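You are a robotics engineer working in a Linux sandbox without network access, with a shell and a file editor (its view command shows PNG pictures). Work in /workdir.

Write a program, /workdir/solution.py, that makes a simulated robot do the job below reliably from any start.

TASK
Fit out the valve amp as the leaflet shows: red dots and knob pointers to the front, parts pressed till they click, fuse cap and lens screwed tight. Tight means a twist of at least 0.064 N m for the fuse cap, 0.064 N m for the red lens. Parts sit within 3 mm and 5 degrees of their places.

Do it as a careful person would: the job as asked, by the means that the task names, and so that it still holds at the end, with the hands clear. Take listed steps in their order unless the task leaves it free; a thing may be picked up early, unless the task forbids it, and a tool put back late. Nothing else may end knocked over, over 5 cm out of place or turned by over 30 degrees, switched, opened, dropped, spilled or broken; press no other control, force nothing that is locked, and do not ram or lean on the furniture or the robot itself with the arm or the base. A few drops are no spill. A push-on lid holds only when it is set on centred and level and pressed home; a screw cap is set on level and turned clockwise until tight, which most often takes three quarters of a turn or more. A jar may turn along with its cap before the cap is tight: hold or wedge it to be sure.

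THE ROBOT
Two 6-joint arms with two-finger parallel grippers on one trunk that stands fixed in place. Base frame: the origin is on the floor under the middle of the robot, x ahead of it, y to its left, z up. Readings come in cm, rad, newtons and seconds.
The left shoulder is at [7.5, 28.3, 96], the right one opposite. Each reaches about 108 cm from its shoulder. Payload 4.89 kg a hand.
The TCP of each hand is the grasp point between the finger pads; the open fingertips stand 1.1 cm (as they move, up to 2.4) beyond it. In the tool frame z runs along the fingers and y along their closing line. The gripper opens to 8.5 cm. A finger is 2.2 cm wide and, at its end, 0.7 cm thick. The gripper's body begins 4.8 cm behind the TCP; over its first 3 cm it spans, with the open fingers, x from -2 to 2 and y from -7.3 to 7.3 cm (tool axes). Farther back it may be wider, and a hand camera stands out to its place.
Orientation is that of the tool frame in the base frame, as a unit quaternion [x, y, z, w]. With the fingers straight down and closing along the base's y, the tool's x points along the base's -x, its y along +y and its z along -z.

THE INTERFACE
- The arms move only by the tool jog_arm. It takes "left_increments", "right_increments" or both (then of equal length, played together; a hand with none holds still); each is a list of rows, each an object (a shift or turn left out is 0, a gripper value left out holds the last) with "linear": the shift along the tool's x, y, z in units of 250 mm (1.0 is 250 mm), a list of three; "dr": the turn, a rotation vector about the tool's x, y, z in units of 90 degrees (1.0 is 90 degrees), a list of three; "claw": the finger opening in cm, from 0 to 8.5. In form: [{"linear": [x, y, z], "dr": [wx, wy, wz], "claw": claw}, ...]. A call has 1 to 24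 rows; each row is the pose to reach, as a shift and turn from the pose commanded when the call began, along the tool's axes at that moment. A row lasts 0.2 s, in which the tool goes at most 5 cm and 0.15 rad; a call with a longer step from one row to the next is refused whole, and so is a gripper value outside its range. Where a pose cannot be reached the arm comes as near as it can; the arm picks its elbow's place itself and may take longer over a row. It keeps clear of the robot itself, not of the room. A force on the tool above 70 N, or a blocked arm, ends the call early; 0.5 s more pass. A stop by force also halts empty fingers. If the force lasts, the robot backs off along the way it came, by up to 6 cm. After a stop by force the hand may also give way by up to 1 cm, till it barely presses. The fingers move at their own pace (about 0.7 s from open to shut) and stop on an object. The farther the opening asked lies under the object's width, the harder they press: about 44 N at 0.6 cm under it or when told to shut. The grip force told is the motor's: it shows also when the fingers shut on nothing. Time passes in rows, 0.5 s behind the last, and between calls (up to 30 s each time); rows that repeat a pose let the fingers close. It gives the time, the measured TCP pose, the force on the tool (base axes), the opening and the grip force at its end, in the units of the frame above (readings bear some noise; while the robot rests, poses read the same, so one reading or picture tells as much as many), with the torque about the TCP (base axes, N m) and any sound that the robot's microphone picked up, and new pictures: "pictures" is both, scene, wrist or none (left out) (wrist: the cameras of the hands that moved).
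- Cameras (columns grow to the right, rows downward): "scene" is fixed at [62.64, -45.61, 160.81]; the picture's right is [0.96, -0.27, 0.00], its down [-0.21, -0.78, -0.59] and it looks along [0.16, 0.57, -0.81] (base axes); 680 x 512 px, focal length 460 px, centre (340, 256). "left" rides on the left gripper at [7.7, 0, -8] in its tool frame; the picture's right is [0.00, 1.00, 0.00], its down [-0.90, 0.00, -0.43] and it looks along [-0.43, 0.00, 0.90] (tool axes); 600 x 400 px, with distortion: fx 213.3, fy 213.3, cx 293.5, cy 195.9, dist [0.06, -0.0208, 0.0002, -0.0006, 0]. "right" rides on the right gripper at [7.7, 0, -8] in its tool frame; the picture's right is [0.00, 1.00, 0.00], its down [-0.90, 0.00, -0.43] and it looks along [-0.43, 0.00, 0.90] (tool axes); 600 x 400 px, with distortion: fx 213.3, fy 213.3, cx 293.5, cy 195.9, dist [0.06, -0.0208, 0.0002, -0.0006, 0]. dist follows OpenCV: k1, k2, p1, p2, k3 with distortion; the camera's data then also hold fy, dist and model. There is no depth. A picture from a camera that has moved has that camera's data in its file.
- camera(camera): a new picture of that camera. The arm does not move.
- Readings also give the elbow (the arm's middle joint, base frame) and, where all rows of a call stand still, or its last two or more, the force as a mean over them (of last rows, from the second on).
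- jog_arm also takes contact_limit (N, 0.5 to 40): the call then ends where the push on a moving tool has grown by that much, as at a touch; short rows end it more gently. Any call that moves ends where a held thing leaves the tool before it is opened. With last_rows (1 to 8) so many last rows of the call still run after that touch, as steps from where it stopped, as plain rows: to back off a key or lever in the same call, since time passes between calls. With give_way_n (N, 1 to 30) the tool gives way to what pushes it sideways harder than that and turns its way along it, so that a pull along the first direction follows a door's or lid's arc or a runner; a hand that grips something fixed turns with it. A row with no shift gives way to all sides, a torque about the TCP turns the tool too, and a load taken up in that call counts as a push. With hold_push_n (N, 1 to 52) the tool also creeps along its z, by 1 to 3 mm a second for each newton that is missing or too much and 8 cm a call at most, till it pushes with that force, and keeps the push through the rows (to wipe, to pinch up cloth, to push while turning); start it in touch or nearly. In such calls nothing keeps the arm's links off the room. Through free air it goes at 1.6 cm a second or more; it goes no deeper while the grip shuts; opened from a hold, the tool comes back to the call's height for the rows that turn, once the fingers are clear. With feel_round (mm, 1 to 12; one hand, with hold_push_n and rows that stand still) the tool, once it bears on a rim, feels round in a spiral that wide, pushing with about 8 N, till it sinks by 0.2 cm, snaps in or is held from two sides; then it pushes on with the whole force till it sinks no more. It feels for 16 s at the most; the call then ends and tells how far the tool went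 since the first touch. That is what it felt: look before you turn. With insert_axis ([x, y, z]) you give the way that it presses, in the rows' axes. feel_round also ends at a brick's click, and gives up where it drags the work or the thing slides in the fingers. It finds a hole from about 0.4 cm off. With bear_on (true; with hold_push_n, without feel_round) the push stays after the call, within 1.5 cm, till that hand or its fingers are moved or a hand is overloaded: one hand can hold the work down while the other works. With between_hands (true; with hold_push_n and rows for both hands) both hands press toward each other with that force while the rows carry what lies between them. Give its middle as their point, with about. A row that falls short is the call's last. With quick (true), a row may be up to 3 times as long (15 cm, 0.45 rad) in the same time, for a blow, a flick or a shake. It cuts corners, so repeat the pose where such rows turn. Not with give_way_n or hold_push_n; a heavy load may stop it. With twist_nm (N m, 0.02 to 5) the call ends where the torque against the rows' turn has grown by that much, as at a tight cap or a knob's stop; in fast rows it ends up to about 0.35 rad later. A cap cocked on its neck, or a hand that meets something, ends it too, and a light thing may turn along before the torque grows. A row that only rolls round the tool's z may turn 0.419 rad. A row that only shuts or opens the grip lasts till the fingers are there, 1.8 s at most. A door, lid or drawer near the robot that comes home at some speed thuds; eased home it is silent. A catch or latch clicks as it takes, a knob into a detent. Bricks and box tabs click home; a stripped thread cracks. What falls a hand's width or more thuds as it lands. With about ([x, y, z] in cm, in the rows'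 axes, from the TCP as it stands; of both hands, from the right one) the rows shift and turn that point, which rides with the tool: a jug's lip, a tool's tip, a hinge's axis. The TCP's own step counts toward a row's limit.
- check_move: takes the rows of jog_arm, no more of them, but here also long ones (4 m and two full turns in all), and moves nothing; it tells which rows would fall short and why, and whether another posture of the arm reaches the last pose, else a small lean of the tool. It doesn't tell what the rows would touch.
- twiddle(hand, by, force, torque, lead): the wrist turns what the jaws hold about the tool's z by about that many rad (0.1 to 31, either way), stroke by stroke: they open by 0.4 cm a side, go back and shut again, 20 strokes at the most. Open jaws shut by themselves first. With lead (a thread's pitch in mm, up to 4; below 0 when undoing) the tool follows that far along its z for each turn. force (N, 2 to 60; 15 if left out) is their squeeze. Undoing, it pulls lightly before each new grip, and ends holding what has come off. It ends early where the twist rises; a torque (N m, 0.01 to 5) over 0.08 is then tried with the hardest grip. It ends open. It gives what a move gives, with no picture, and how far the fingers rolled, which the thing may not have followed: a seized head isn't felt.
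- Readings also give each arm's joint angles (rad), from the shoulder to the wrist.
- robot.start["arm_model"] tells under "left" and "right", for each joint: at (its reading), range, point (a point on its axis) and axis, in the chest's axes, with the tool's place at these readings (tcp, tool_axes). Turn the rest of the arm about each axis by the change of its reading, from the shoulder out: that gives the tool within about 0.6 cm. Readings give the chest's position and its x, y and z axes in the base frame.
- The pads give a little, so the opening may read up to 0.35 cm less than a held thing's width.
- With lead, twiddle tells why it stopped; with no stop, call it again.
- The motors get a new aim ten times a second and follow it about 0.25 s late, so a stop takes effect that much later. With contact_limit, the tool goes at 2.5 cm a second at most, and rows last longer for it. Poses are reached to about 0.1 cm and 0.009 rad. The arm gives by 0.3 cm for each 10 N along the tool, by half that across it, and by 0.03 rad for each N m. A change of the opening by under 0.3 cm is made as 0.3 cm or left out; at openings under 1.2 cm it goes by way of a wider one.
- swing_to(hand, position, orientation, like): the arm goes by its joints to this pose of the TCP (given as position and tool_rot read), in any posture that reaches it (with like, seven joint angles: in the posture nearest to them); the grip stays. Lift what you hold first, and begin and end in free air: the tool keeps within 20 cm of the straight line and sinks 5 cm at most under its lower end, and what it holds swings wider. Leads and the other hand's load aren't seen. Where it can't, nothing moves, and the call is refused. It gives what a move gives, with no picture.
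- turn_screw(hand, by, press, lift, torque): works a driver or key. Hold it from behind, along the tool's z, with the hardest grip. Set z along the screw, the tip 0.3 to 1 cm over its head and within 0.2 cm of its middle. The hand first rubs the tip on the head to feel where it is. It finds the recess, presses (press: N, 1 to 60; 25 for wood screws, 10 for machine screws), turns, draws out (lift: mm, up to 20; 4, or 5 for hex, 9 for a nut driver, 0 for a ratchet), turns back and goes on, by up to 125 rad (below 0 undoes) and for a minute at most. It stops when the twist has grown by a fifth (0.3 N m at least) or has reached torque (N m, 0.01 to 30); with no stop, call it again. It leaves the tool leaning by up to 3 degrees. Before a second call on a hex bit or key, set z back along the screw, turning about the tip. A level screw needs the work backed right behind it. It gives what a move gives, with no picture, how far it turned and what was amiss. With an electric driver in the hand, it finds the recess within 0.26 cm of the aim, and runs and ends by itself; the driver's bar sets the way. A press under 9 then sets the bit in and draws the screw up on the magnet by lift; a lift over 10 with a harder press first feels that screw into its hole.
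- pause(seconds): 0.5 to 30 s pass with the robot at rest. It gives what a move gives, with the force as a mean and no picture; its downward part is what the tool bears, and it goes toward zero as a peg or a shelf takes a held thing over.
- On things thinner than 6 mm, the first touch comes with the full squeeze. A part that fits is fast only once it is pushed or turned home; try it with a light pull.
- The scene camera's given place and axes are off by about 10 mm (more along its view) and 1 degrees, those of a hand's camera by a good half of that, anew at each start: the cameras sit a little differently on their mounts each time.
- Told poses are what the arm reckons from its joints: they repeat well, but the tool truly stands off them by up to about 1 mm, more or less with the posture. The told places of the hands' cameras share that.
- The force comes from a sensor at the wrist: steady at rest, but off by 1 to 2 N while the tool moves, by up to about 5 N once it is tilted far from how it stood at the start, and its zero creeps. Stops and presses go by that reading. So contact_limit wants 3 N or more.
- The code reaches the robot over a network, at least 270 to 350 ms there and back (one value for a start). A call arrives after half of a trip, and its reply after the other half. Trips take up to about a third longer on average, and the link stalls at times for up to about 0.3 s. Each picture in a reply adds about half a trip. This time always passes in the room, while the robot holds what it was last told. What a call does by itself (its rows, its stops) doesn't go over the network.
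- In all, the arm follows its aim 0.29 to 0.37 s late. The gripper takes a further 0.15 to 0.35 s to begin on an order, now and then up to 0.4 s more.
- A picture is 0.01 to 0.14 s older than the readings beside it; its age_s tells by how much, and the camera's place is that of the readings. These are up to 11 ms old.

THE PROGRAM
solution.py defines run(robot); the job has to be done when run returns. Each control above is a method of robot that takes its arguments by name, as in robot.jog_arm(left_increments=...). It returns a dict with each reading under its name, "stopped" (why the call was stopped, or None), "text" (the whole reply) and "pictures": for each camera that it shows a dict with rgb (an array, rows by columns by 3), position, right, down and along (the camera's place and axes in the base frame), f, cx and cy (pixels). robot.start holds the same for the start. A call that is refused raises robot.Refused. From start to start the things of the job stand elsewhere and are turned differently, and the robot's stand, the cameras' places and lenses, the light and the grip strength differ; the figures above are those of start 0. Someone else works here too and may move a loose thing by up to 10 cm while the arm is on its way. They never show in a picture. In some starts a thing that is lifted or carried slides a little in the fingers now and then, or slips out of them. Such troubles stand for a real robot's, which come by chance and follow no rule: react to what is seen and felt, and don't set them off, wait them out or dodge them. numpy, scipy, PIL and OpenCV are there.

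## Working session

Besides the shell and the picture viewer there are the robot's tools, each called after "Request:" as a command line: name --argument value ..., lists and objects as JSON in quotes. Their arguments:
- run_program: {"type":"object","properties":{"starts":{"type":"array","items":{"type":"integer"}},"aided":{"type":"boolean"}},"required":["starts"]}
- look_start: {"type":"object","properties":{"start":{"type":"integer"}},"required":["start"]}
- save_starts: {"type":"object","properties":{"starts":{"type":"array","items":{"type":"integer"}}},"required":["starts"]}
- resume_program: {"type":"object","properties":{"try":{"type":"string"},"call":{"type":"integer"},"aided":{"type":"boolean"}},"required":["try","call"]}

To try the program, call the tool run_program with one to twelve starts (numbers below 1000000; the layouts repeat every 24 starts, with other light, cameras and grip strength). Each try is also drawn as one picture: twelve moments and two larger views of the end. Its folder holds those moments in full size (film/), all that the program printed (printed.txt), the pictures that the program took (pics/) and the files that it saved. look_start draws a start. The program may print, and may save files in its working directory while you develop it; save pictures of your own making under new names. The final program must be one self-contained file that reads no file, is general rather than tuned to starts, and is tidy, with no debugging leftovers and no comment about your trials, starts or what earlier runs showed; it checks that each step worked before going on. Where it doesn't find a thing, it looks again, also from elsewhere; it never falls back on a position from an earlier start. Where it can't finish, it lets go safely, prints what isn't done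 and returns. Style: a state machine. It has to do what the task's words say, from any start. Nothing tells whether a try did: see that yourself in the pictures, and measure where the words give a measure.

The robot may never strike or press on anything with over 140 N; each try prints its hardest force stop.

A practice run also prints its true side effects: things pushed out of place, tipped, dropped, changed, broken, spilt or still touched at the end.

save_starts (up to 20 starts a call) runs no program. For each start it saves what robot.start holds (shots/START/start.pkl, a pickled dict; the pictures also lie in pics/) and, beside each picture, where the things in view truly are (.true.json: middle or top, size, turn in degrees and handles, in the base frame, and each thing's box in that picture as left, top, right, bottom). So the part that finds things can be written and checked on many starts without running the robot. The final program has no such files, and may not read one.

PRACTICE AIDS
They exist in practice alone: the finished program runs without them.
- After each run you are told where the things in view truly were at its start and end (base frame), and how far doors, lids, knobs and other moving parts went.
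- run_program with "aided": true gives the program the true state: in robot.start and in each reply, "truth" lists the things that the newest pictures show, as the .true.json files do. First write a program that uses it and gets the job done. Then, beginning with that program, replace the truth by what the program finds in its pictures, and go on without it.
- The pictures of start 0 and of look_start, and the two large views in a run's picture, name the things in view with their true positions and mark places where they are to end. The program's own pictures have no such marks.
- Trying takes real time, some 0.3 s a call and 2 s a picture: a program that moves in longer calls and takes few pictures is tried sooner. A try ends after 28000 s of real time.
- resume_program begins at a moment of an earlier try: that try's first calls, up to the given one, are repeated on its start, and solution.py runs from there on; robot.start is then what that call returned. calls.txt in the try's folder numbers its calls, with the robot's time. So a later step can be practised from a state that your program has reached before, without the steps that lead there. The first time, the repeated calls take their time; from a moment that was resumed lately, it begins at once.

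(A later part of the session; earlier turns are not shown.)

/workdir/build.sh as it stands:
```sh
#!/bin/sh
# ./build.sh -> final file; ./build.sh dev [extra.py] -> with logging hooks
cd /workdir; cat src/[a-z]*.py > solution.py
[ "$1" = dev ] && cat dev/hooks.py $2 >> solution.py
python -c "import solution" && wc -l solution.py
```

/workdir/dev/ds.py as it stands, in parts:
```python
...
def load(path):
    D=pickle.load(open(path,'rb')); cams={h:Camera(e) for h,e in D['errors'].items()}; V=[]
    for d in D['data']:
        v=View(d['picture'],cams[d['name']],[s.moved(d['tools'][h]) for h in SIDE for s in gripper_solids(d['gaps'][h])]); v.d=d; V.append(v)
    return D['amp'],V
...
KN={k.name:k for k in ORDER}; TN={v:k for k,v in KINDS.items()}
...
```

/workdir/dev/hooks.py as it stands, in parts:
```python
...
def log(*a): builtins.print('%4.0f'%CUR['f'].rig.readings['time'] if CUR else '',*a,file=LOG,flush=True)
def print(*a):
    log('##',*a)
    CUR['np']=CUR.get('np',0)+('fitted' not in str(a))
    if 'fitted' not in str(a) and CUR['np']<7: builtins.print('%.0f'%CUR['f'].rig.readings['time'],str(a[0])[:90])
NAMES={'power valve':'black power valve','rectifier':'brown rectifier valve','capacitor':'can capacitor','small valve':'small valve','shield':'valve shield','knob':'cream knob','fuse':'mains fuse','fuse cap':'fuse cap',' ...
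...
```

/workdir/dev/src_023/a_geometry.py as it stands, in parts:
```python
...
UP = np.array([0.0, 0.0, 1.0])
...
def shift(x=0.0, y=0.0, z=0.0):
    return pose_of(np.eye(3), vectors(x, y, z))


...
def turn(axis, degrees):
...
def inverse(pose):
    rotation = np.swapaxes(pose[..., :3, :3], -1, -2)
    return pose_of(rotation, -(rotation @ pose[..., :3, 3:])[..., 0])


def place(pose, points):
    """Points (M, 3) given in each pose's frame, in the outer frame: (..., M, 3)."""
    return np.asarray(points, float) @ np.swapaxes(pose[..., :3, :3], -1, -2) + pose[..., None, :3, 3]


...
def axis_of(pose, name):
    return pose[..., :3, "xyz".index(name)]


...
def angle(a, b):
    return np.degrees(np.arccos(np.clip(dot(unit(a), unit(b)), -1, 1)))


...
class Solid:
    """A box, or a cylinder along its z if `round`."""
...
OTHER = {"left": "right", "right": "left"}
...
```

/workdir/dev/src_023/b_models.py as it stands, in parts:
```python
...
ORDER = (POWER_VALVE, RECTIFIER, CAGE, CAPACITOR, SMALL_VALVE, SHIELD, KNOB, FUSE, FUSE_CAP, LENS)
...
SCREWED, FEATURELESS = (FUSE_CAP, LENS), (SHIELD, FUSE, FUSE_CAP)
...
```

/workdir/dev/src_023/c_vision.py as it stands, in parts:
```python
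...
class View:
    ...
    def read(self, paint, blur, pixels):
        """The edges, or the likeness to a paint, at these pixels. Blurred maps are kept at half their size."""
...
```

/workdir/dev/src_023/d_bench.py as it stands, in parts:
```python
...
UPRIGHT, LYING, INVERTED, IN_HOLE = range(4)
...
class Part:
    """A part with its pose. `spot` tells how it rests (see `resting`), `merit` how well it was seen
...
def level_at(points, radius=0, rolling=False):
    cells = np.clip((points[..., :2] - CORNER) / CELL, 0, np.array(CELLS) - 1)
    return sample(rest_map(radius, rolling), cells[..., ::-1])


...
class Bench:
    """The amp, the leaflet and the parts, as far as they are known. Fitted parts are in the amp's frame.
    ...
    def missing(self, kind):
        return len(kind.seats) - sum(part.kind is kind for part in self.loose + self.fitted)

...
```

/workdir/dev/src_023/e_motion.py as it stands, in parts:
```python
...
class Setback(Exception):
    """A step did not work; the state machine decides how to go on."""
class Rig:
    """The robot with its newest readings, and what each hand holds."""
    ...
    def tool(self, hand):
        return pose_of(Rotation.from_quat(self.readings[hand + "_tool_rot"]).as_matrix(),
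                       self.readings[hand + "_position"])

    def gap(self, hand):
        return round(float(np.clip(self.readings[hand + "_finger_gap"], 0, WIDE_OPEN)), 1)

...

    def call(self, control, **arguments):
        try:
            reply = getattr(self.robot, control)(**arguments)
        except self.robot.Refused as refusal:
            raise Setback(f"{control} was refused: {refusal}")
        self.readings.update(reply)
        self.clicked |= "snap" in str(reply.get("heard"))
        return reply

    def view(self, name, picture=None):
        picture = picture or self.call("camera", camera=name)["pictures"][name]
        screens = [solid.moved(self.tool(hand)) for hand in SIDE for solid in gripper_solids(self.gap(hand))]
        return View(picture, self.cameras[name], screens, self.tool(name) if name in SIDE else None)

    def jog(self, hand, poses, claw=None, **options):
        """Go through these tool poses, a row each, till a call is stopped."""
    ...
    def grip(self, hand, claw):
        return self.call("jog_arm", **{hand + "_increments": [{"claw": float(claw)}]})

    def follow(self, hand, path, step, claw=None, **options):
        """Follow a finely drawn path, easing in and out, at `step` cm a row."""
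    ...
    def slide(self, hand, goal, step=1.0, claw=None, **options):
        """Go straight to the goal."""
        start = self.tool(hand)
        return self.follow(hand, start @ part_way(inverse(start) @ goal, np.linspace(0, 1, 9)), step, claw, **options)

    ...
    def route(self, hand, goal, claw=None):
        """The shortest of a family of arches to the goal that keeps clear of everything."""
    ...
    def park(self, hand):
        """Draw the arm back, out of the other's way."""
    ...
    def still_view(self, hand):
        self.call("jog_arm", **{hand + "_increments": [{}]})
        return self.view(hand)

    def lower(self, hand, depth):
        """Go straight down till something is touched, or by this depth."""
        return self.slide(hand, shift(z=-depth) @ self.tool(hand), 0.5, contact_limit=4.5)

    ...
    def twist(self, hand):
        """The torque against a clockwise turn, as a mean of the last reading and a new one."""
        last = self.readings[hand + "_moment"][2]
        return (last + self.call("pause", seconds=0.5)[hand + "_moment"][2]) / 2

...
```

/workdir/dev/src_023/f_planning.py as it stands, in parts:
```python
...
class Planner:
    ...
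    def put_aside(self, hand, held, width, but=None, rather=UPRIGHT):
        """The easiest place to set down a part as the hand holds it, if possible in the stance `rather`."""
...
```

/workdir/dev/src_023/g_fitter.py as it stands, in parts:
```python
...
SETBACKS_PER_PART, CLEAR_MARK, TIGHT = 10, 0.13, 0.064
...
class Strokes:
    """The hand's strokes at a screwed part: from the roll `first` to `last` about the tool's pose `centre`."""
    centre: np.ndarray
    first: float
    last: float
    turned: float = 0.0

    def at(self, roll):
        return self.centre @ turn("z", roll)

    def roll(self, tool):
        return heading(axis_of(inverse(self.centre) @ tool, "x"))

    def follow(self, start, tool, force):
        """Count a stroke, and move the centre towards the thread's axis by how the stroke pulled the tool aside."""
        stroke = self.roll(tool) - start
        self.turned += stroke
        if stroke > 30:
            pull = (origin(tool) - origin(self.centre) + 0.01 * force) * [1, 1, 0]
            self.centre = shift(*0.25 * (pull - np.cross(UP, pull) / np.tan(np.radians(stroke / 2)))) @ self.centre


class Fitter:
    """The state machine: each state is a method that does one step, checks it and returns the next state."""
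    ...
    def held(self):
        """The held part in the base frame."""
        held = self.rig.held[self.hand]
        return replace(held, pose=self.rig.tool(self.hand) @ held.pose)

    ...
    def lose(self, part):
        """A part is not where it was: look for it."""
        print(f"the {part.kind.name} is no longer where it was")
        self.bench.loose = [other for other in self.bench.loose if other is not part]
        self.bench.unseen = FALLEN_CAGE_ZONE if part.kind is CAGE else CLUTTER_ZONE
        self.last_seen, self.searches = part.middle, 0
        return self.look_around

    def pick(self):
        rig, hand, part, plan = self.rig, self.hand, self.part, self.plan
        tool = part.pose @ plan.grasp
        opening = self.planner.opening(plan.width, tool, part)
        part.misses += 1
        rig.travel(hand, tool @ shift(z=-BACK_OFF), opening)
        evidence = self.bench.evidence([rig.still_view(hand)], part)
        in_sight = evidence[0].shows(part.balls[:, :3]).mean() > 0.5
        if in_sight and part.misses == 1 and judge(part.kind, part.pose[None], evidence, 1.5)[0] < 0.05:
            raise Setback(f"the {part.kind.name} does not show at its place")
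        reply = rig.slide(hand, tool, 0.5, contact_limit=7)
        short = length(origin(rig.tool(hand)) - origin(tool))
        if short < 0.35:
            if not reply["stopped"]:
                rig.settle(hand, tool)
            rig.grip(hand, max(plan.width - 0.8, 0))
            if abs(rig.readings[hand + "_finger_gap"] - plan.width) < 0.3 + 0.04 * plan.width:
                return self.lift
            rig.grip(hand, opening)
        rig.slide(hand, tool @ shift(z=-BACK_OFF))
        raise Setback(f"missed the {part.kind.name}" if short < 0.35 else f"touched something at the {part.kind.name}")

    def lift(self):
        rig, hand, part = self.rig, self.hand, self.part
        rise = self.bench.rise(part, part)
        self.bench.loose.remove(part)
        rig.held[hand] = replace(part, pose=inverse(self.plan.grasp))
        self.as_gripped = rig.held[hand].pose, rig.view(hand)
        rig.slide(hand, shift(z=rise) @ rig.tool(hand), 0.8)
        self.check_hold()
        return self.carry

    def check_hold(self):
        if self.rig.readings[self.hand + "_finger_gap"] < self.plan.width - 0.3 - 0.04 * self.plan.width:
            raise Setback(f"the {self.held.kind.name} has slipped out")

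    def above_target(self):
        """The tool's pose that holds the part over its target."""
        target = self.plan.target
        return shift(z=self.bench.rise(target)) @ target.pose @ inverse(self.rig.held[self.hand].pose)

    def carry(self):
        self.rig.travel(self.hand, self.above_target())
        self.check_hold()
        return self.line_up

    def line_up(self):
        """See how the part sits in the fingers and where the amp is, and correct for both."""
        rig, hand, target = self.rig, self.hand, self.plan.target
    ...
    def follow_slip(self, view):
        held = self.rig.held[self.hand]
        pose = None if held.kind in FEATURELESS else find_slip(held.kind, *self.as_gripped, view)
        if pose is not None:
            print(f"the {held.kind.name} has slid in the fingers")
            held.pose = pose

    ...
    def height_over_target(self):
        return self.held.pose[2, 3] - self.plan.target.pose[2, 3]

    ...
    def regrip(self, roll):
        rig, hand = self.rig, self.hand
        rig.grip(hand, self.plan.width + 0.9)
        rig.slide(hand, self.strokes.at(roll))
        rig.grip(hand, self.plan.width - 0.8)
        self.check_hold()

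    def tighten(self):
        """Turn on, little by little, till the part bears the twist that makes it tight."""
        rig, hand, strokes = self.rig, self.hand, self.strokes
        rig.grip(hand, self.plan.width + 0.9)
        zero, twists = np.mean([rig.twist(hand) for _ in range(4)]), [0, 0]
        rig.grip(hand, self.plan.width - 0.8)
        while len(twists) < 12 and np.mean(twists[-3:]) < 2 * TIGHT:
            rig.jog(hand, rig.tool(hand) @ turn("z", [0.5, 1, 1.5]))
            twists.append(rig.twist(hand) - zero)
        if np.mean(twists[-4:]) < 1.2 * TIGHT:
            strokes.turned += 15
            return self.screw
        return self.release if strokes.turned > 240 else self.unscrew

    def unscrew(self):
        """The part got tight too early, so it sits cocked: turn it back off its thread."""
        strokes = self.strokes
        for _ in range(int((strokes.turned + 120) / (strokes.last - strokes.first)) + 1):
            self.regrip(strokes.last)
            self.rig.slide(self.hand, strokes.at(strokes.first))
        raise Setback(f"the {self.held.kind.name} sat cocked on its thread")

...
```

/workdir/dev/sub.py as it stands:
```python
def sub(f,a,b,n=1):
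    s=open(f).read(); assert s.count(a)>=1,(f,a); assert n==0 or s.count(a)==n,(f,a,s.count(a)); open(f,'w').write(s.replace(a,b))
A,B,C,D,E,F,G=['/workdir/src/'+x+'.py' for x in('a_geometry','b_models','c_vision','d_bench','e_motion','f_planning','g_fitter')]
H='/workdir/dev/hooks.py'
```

View /workdir/v/a.png

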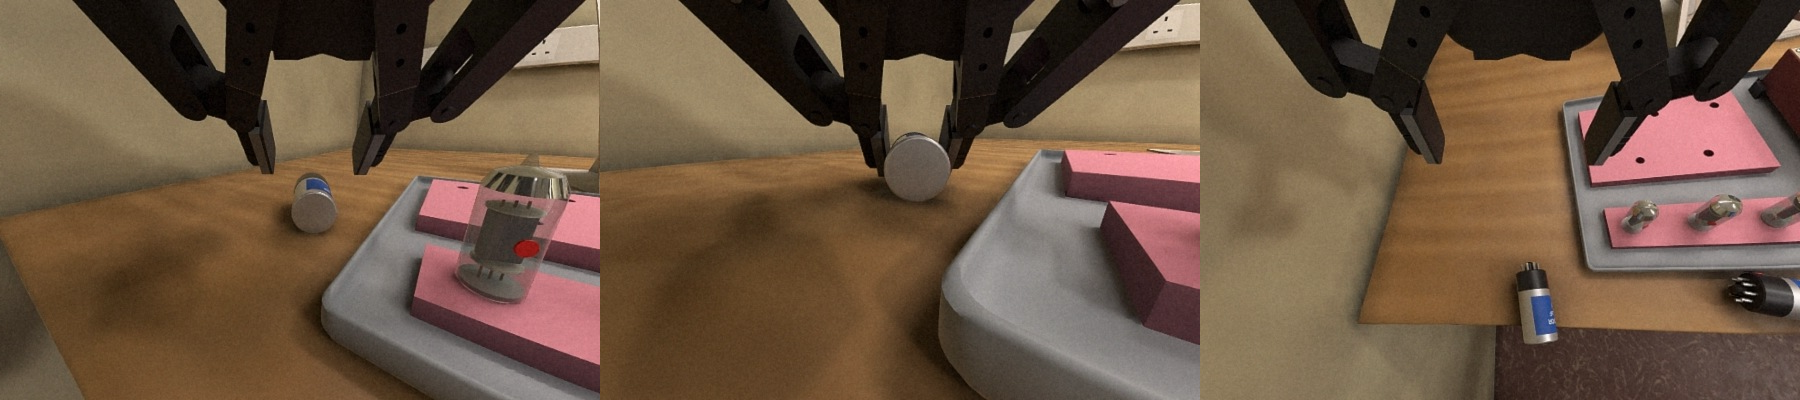

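```bash
cd /workdir && python - <<'EOF'
exec(open('dev/sub.py').read())
sub(E,'''    def call(self, control, **arguments):''','''    def pinches(self, hand):
        """Whether the fingers press on something between them."""
        return self.readings[hand + "_grip_force"] > 3 and self.gap(hand) > 0.15

    def call(self, control, **arguments):''')
sub(G,'''        rig.slide(hand, shift(z=rise) @ rig.tool(hand), 0.8)
        self.check_hold()
        return self.carry

    def check_hold(self):
        if self.rig.readings[self.hand + "_finger_gap"] < self.plan.width - 0.3 - 0.04 * self.plan.width:
            raise Setback(f"the {self.held.kind.name} has slipped out")
''','''        rig.slide(hand, shift(z=rise) @ rig.tool(hand), 0.8)
        if rig.pinches(hand) and not self.holds_firmly():
            return self.put_back
        self.check_hold()
        return self.carry

    def put_back(self):
        """The lifted part hangs by the fingertips: set it down where it came from."""
        print(f"the {self.part.kind.name} is about to slip out")
        self.plan.target = self.part
        self.rig.lower(self.hand, self.height_over_target())
        return self.set_down

    def holds_firmly(self):
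        return abs(self.rig.readings[self.hand + "_finger_gap"] - self.plan.width) < 0.3 + 0.04 * self.plan.width

    def check_hold(self):
        if not self.holds_firmly():
            raise Setback(f"the {self.held.kind.name} has slipped")
''')
sub(G,'''            if abs(rig.readings[hand + "_finger_gap"] - plan.width) < 0.3 + 0.04 * plan.width:
''','''            if self.holds_firmly():
''')
sub(G,'''        try:
            self.check_hold()
        except Setback:
            rig.held[hand] = None
            return self.lose(held)
        self.follow_slip(rig.still_view(hand))
        rather = UPRIGHT if self.plan.target.spot is None else LYING
        plan = self.planner.put_aside(hand, rig.held[hand], self.plan.width, rather=rather)
''','''        if not rig.pinches(hand):
            rig.held[hand] = None
            return self.lose(held)
        self.follow_slip(rig.still_view(hand))
        rather = UPRIGHT if self.plan.target.spot is None and self.holds_firmly() else LYING
        width = self.plan.width if self.holds_firmly() else rig.gap(hand)
        plan = self.planner.put_aside(hand, rig.held[hand], width, rather=rather)
''')
EOF
cat > dev/x_undo.py <<'EOF'
def setup(f): f.jobs=f.jobs[-3:]
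_release=Fitter.release
def release(self):
    rig,h=self.rig,self.hand; k=self.held.kind
    if k in SCREWED:
        def yaw():
            rig.view(h); T=[t for t in CUR['truth'] if t['name']==NAMES[k.name]]
            return T[0]['yaw'] if T else None
        def series(sign,n):
            rig.grip(h,self.plan.width+.9); z=np.mean([rig.twist(h) for _ in range(3)]); y0=yaw(); g0=rig.readings[h+'_grip_force']; rig.grip(h,self.plan.width-.8); out=[]
            for i in range(n):
                rig.jog(h,rig.tool(h)@turn('z',sign*np.array([.5,1,1.5]))); out.append('%.3f'%(rig.twist(h)-z)+('@%s'%yaw() if i%2 else ''))
            log('SERIES',k.name,sign,'yaw',y0,'gripforce',g0,rig.readings[h+'_grip_force'],*out)
        self.regrip((self.strokes.first+self.strokes.last)/2)
        series(1,12); series(-1,26); series(1,34)
    return _release(self)
Fitter.release=release
EOF
./build.sh dev dev/x_undo.py
```

```text
2337 solution.py
```

Request:
run_program --starts '[20,9]' --aided true

```text
start 20: the program ran to its end; ended at 1283 s after 747 calls; force stops 0; side effects: none; picture: runs/024_start20/film.png
truly, at the start (base frame, cm): black power valve middle [83.5, 43.5, 79.2], turned -65.0 degrees; black power valve middle [83.5, 37.0, 79.2], turned -120.0 degrees; brown rectifier valve middle [83.5, 30.5, 79.2], turned -75.0 degrees; can capacitor middle [61.7, 33.2, 75.6], turned 78.0 degrees; can capacitor middle [73.4, 53.7, 75.6], turned 33.0 degrees; small valve middle [68.5, 43.0, 77.5], turned -70.0 degrees; valve shield middle [94.5, -15.2, 75.4], turned 52.0 degrees; small valve middle [68.5, 37.0, 77.5], turned -115.0 degrees; valve shield middle [68.4, -16.1, 75.9], turned 172.0 degrees; small valve middle [68.5, 31.0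, 77.5], turned -60.0 degrees; valve shield middle [93.6, -24.7, 75.4], turned -35.0 degrees; cream knob middle [80.7, -11.9, 75.3], turned 56.0 degrees; cream knob middle [79.3, -16.9, 75.3], turned -130.0 degrees; cream knob middle [79.3, -22.3, 75.3], turned -105.0 degrees; cream knob middle [73.8, -11.5, 75.3], turned -40.0 degrees; fuse cap middle [73.5, -16.9, 75.6], turned -90.0 degrees
truly, at the end (base frame, cm): black power valve middle [83.5, 43.5, 79.2], turned -65.0 degrees; black power valve middle [83.5, 37.0, 79.2], turned -120.0 degrees; brown rectifier valve middle [83.5, 30.5, 79.2], turned -75.0 degrees; can capacitor middle [61.7, 33.2, 75.6], turned 78.0 degrees; can capacitor middle [73.4, 53.7, 75.6], turned 33.0 degrees; small valve middle [68.5, 43.0, 77.5], turned -70.0 degrees; valve shield middle [94.5, -15.2, 75.4], turned 52.0 degrees; small valve middle [68.5, 37.0, 77.5], turned -115.0 degrees; valve shield middle [68.3, -16.4, 75.9], turned -99.0 degrees; small valve middle [68.5, 31.0, 77.5], turned -60.0 degrees; valve shield middle [93.6, -24.7, 75.4], turned -35.0 degrees; cream knob middle [80.7, -11.9, 75.3], turned 56.0 degrees; cream knob middle [79.3, -16.9, 75.3], turned -130.0 degrees; cream knob middle [79.3, -22.3, 75.3], turned -105.0 degrees; cream knob middle [73.8, -11.5, 75.3], turned -40.0 degrees; fuse cap middle [68.8, -4.5, 82.2], turned -64.0 degrees
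END notes 0 fitted 3 t 1282.5 cpu39 MB 384

start 9: the program ran to its end; ended at 1238 s after 706 calls; force stops 0; side effects: none; picture: runs/024_start9/film.png
truly, at the start (base frame, cm): mains fuse middle [68.0, -7.5, 76.1], turned -90.0 degrees; black power valve middle [83.5, 48.5, 79.2], turned -65.0 degrees; black power valve middle [83.5, 42.0, 79.2], turned -120.0 degrees; brown rectifier valve middle [83.5, 35.5, 79.2], turned -75.0 degrees; can capacitor middle [70.9, 56.6, 75.6], turned 157.0 degrees; can capacitor middle [62.1, 41.0, 75.6], turned 178.0 degrees; small valve middle [68.5, 48.0, 77.5], turned -70.0 degrees; valve shield middle [86.2, -10.0, 75.9], turned 106.0 degrees; small valve middle [68.5, 42.0, 77.5], turned -115.0 degrees; valve shield middle [92.1, -22.7, 75.4], turned -89.0 degrees; small valve middle [68.5, 36.0, 77.5], turned -60.0 degrees; valve shield middle [95.4, -13.8, 75.4], turned -120.0 degrees; cream knob middle [79.3, -6.5, 75.3], turned -60.0 degrees; cream knob middle [79.3, -11.9, 75.3], turned -130.0 degrees; cream knob middle [79.3, -17.3, 75.3], turned -105.0 degrees; cream knob middle [73.8, -6.5, 75.3], turned -40.0 degrees
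truly, at the end (base frame, cm): black power valve middle [83.5, 48.5, 79.2], turned -65.0 degrees; black power valve middle [83.5, 42.0, 79.2], turned -120.0 degrees; brown rectifier valve middle [83.5, 35.5, 79.2], turned -75.0 degrees; can capacitor middle [70.9, 56.6, 75.6], turned 157.0 degrees; can capacitor middle [62.1, 41.0, 75.6], turned 178.0 degrees; small valve middle [68.5, 48.0, 77.5], turned -70.0 degrees; valve shield middle [85.9, -10.0, 75.9], turned 175.0 degrees; small valve middle [68.5, 42.0, 77.5], turned -115.0 degrees; valve shield middle [92.1, -22.7, 75.4], turned -89.0 degrees; small valve middle [68.5, 36.0, 77.5], turned -60.0 degrees; valve shield middle [95.4, -13.8, 75.4], turned -120.0 degrees; cream knob middle [79.3, -6.5, 75.3], turned -60.0 degrees; cream knob middle [79.3, -11.9, 75.3], turned -130.0 degrees; cream knob middle [79.3, -17.3, 75.3], turned -105.0 degrees; cream knob middle [73.8, -6.5, 75.3], turned -40.0 degrees; fuse cap middle [68.9, 0.5, 82.2], turned 150.0 degrees
END notes 0 fitted 3 t 1238.2 cpu39 MB 386
```

```bash
cd /workdir; grep -h "SERIES\|tighten\|call 0.06\|crack" runs/024_*/log.txt
```

```text
 399    call 0.06 F [-0.1 -0.3 -0.1] M-0.090 gap 1.89 over0.29  the torque grew by the amoun
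 444   tighten -0.015 -0.020 -0.015 -0.005 0.055 0.055 0.080 0.045 0.080 0.080 0.080 0.100 0.105 0.105 release turned1112 
 496 SERIES fuse cap 1 yaw -60.0 gripforce 0.1 40.8 0.112 0.132@-63.0 0.202 0.192@-64.0 0.172 0.147@-64.0 0.122 0.027@-63.0 -0.003 0.092@-64.0 0.207 0.222@-64.0
 589 SERIES fuse cap -1 yaw -64.0 gripforce 0.0 33.9 -0.012 -0.022@-62.0 -0.092 -0.032@-60.0 -0.102 -0.102@-57.0 -0.097 -0.082@-54.0 -0.097 -0.092@-51.0 -0.072 -0.077@-48.0 -0.072 -0.052@-45.0 -0.017 -0.037@-42.0 -0.022 -0.032@-39.0 -0.012 0.003@-36.0 -0.012 -0.017@-33.0 -0.012 -0.017@-30.0 -0.027 -0.027@-27.0
 707 SERIES fuse cap 1 yaw -27.0 gripforce 0.1 35.0 0.003 0.018@-30.0 0.023 0.023@-33.0 0.028 0.028@-36.0 0.023 0.043@-39.0 0.053 0.063@-41.0 0.068 0.058@-44.0 0.073 0.088@-48.0 0.088 0.103@-50.0 0.098 0.103@-54.0 0.103 0.103@-56.0 0.103 0.098@-59.0 0.083 0.093@-61.0 0.098 0.128@-63.0 0.138 0.273@-64.0 0.193 0.238@-64.0 0.288 0.258@-64.0 0.273 0.243@-64.0
 849    call 0.06 F [1.2 0.4 0.4] M-0.020 gap 1.76 over0.19  the torque grew by the amoun
 894   tighten -0.030 -0.025 -0.025 0.085 0.105 0.175 0.165 0.145 0.120 0.095 0.000 -0.030 0.065 0.180 0.195 -0.015 -0.015 -0.010 -0.025 -0.035 -0.105 -0.045 -0.115 -0.115 -0.110 -0.095 -0.110 -0.105 -0.085 -0.090 -0.085 -0.065 -0.030 -0.050 -0.035 -0.045 -0.025 -0.010 -0.025 -0.030 -0.025 -0.030 -0.040 -0.040 -0.020 -0.025 -0.025 -0.020 -0.005 0.000 0.000 0.005 0.005 0.000 0.020 0.030 0.040 0.045 0.035 0.050 0.065 0.065 0.080 0.075 0.080 0.080 0.080 0.080 0.075 0.060 0.070 0.075 0.105 0.115 0.250 0.170 0.215 0.265 0.235 0.250 0.220 -0.020 -0.020 -0.015 -0.010 -0.005 0.015 -0.005 0.000 0.000 -0.005 -0.015 0.000 0.005 -0.005 screw turned673 
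 937    call 0.06 F [ 0.4  0.3 -0.1] M-0.060 gap 1.81 over0.30  the torque grew by the amoun
 983   tighten 0.000 0.005 0.005 0.000 0.055 0.055 0.050 0.075 0.055 -0.005 0.025 0.025 0.070 0.105 screw turned1073 
 984    call 0.06 F [-1.7  0.6  0.2] M-0.130 gap 1.76 over0.27  the torque grew by the amoun
1010   tighten -0.025 -0.025 -0.020 -0.020 0.090 0.105 0.095 0.210 release turned1083 
1063 SERIES lens 1 yaw None gripforce 0.1 36.1 0.100 0.145@None 0.125 0.135@None 0.120 0.100@None 0.115 -0.015@None 0.105 0.010@None 0.055 0.065@None
1155 SERIES lens -1 yaw None gripforce 0.1 29.5 -0.095 -0.095@None -0.115 -0.095@None -0.100 -0.095@None -0.090 -0.080@None -0.090 -0.080@None -0.070 -0.065@None -0.045 -0.040@None -0.030 -0.030@None -0.015 -0.005@None -0.010 0.010@None 0.020 0.000@None -0.010 -0.005@None -0.005 0.000@None
1273 SERIES lens 1 yaw None gripforce 0.0 38.0 0.008 0.028@None 0.023 0.018@None 0.018 0.008@None -0.002 0.003@None 0.018 0.028@None 0.038 0.038@None 0.043 0.063@None 0.068 0.083@None 0.083 0.093@None 0.088 0.103@None 0.108 0.108@None 0.103 0.088@None 0.073 0.093@None 0.098 0.193@None 0.178 0.153@None 0.238 0.218@None 0.198 0.183@None
 414    call 0.06 F [ 0.1 -0.4 -0.4] M-0.060 gap 1.89 over0.29  the torque grew by the amoun
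 458   tighten 0.025 0.025 0.025 0.020 0.050 0.045 0.045 0.080 0.115 0.105 0.075 0.080 0.125 0.140 release turned1068 
 510 SERIES fuse cap 1 yaw 153.0 gripforce 0.1 38.0 0.107 0.087@151.0 0.112 0.142@150.0 0.197 0.202@150.0 0.207 0.152@150.0 0.137 0.127@150.0 0.177 0.177@150.0
 603 SERIES fuse cap -1 yaw 150.0 gripforce 0.0 35.7 -0.107 -0.117@153.0 -0.087 -0.112@155.0 -0.082 -0.107@158.0 -0.082 -0.092@161.0 -0.077 -0.072@164.0 -0.062 -0.087@167.0 -0.082 -0.052@170.0 -0.057 -0.052@173.0 -0.032 -0.032@176.0 -0.037 -0.022@179.0 -0.007 -0.007@-178.0 -0.037 -0.037@-175.0 -0.017 -0.022@-172.0
 723 SERIES fuse cap 1 yaw -172.0 gripforce 0.1 50.9 0.003 0.003@-175.0 -0.002 0.028@-178.0 0.028 0.013@179.0 0.003 0.023@177.0 0.043 0.048@173.0 0.033 0.043@170.0 0.048 0.058@168.0 0.038 0.068@164.0 0.058 0.098@161.0 0.103 0.098@159.0 0.098 0.118@156.0 0.098 0.093@153.0 0.103 0.108@150.0 0.148 0.113@150.0 0.118 0.133@150.0 0.133 0.108@150.0 0.128 0.078@150.0
 920    call 0.06 F [ 0.1  0.1 -0.8] M-0.050 gap 1.8 over0.37  the torque grew by the amoun
 964   tighten 0.010 0.015 0.015 0.120 0.100 0.125 0.155 0.210 0.215 0.220 0.165 0.150 0.140 0.190 0.190 0.020 0.015 0.015 -0.090 -0.100 -0.070 -0.095 -0.065 -0.090 -0.065 -0.075 -0.060 -0.055 -0.045 -0.070 -0.065 -0.035 -0.040 -0.035 -0.015 -0.015 -0.020 -0.005 0.010 0.010 -0.020 -0.020 0.000 -0.005 0.005 0.000 0.000 0.005 0.005 0.000 0.030 0.030 0.015 0.005 0.025 0.045 0.050 0.035 0.045 0.050 0.060 0.040 0.070 0.060 0.100 0.105 0.100 0.100 0.120 0.100 0.095 0.105 0.110 0.150 0.115 0.120 0.135 0.135 0.110 0.130 0.080 0.000 0.005 0.015 0.015 0.005 0.020 0.070 0.070 0.115 0.110 0.090 0.100 0.105 0.125 release turned1071 
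1016 SERIES lens 1 yaw None gripforce 0.0 37.9 0.103 0.103@None 0.133 0.203@None 0.188 0.218@None 0.123 0.113@None 0.128 0.178@None 0.098 0.093@None
1109 SERIES lens -1 yaw None gripforce 0.2 36.2 -0.007 -0.037@None -0.032 -0.042@None -0.037 -0.072@None -0.057 -0.032@None -0.047 -0.057@None -0.037 -0.047@None -0.012 -0.042@None -0.042 -0.052@None -0.042 -0.052@None -0.062 -0.052@None -0.042 0.013@None 0.003 -0.012@None -0.017 -0.007@None
1228 SERIES lens 1 yaw None gripforce 0.1 35.7 -0.033 -0.023@None 0.002 0.017@None 0.012 0.012@None -0.003 0.017@None 0.017 0.032@None 0.042 0.047@None 0.057 0.057@None 0.097 0.102@None 0.097 0.097@None 0.082 0.102@None 0.082 0.092@None 0.087 0.097@None 0.167 0.087@None 0.087 0.127@None 0.122 0.112@None 0.132 0.102@None 0.092 0.112@None
```

```bash
cd /workdir && python - <<'EOF'
exec(open('dev/sub.py').read())
sub(G,'''    """The hand's strokes at a screwed part: from the roll `first` to `last` about the tool's pose `centre`."""''',
'''    """The hand's strokes at a screwed part: from the roll `first` to `last` about the tool's pose `centre`.

    `surplus` adds up by how much the twist was above TIGHT at each small step since the last free stroke."""''')
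sub(G,'''    turned: float = 0.0

''','''    turned: float = 0.0
    surplus: float = 0.0

''')
sub(G,'''        if stroke > 30:
''','''        if stroke > 30:
            self.surplus = 0.0
''')
s=open(G).read(); a=s.index("        zero, twists = np.mean("); b=s.index("    def unscrew(")
s=s[:a]+'''        zero = np.mean([rig.twist(hand) for _ in range(4)])
        rig.grip(hand, self.plan.width - 0.8)
        for _ in range(10):
            rig.jog(hand, rig.tool(hand) @ turn("z", [0.5, 1, 1.5]))
            strokes.turned += 1.5
            strokes.surplus += max(rig.twist(hand) - zero - TIGHT, 0)
            if strokes.surplus > 4 * TIGHT:
                return self.release if strokes.turned > 240 else self.unscrew
        return self.screw

'''+s[b:]
s=s.replace('till the part bears the twist that makes it tight."""','till the part has borne well over the twist that makes it tight."""')
open(G,'w').write(s)
EOF
cat > dev/routes.py <<'EOF'
exec(open('dev/ds.py').read())
np.set_printoptions(precision=1,suppress=True,linewidth=200)
R=[]
for d in sorted(glob.glob('runs/02[23]_*')):
    D=pickle.load(open(d+'/shots.pkl','rb')); X=[x for x in D['data'] if x['state'] in('lift','line_up')]
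    for a,b in zip(X,X[1:]):
        if (a['state'],b['state'])!=('lift','line_up'): continue
        h=a['name']; be=Bench(); be.amp=a['amp']; be.unseen=None; be.leaflet=D['leaflet'] and Solid(*D['leaflet'])
        be.loose=[Part(KN[n],P,s) for n,P,s in a['loose']]; be.fitted=[Part(KN[n],P) for n,P in a['fitted']]
        r=Rig.__new__(Rig); r.bench=be; r.held={h:Part(KN[a['held'][0]],a['held'][1]),OTHER[h]:None}; r.tool=lambda x:a['tools'][x]; r.gap=lambda x:a['gaps'][x]
        try: path=r.route(h,b['tools'][h])
        except Setback: print('none',d); continue
        P=place(inverse(be.amp)@path,[r.held[h].middle])[:,0]; hgt=P[:,2]-level_at(P)-r.held[h].kind.height/2
        R.append((d[5:],a['held'][0],P[0],P[-1],P[:,0].min(),P[:,0].max(),hgt.max(),hgt.mean()))
for k in ORDER:
    r=[x for x in R if x[1]==k.name]; print('%-12s n%3d  height max %.1f (worst %.1f) mean %.1f  out front %d'%(k.name,len(r),np.mean([x[6] for x in r]),max(x[6] for x in r),np.mean([x[7] for x in r]),sum(x[4]<min(x[2][0],x[3][0],-11)-1 for x in r)))
for x in R:
    if x[4]<min(x[2][0],x[3][0],-11)-1 or x[6]>24: print(*x[:4],np.array(x[4:]))
EOF
python dev/routes.py
```

```text
Traceback (most recent call last):
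  File "/workdir/dev/routes.py", line 5, in <module>
    D=pickle.load(open(d+'/shots.pkl','rb')); X=[x for x in D['data'] if x['state'] in('lift','line_up')]
                  ~~~~^^^^^^^^^^^^^^^^^^^^^
FileNotFoundError: [Errno 2] No such file or directory: 'runs/022_start17/shots.pkl'
```

```bash
cd /workdir && sed -i "s#for d in sorted(glob.glob('runs/02\[23\]_\*')):#for d in sorted(x[:-10] for x in glob.glob('runs/02[23]_*/shots.pkl')):#" dev/routes.py && python dev/routes.py
```

```text
none runs/022_start7
power valve  n 38  height max 16.9 (worst 21.3) mean 10.0  out front 0
rectifier    n 19  height max 19.8 (worst 19.9) mean 11.9  out front 0
cage         n 18  height max 18.4 (worst 22.1) mean 12.1  out front 0
capacitor    n 85  height max 10.8 (worst 20.9) mean 5.6  out front 0
small valve  n 61  height max 14.0 (worst 21.6) mean 8.0  out front 0
shield       n 92  height max 15.2 (worst 27.2) mean 9.3  out front 0
knob         n 72  height max 15.6 (worst 17.7) mean 9.4  out front 0
fuse         n 18  height max 10.5 (worst 10.6) mean 5.4  out front 0
fuse cap     n 18  height max 13.1 (worst 15.0) mean 8.3  out front 0
lens         n 18  height max 16.7 (worst 16.8) mean 10.3  out front 0
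022_start2 shield [ 15.  -22.5  -4.4] [-9.  27.   0.6] [-9.  15.  25.9 15.5]
022_start6 shield [-10.2 -28.   -3.9] [-1.5 24.   0.9] [-10.2   1.6  25.4  14.2]
023_start18 shield [-10.3 -29.8  -3.7] [-8.9 33.   0.6] [-10.3   0.3  26.1  14.5]
023_start9 shield [ 19.  -27.3  -4.2] [-2.   6.6  9.6] [-2.  19.  27.2 16.7]
```

```bash
cd /workdir && cat > dev/x_drop.py <<'EOF'
CHANCE={'cage':0,'fuse':.3,'fuse cap':.25,'lens':.25,'power valve':.15,'rectifier':.15,'knob':.15,'small valve':.17,'capacitor':.1,'shield':.1}
def setup(f): CUR['rng']=np.random.default_rng(int(abs(f.start_views[0].told).sum()*1000))
_carry=Fitter.carry
def carry(self):
    rig,h,rng=self.rig,self.hand,CUR['rng']; k=self.held.kind
    if CUR.get('dropped')==len(self.jobs) or rng.uniform()>=CHANCE[k.name]: return _carry(self)
    CUR['dropped']=len(self.jobs); rig.park(OTHER[h]); rig.parked.discard(h)
    path=rig.route(h,self.above_target()); rig.follow(h,path[:int(rng.uniform(4,41))],2.6)
    p=self.held; log('DROP',k.name,place(inverse(self.bench.amp),[p.middle])[0],'tilt%.0f'%angle(axis_of(p.pose,'z'),UP)); builtins.print('DROP',k.name,end='; ')
    rig.grip(h,self.plan.width+.5); rig.grip(h,max(self.plan.width-.8,0))
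    raise Setback('dropped')
Fitter.carry=carry
_give_up=Fitter.give_up
def give_up(self):
    CUR['skips']=CUR.get('skips',0)+1; kind=self.jobs[0][0]; log('SKIP',kind.name); builtins.print('SKIP',kind.name)
    if CUR['skips']>2 or self.rig.held[self.hand]: return _give_up(self)
    b=self.bench; self.jobs.pop(0); p=self.part if self.part in b.loose and not b.missing(kind) else None
    if p: b.loose.remove(p)
    b.fitted.append(Part(kind,inverse(b.amp)@p.pose if p else shift(z=-60))); b.unseen=None
    self.setbacks=self.moves=self.searches=self.planner.boldness=0
    return self.choose
Fitter.give_up=give_up
def print(*a): log('##',*a)
EOF
./build.sh dev dev/x_drop.py
```

```text
2347 solution.py
```

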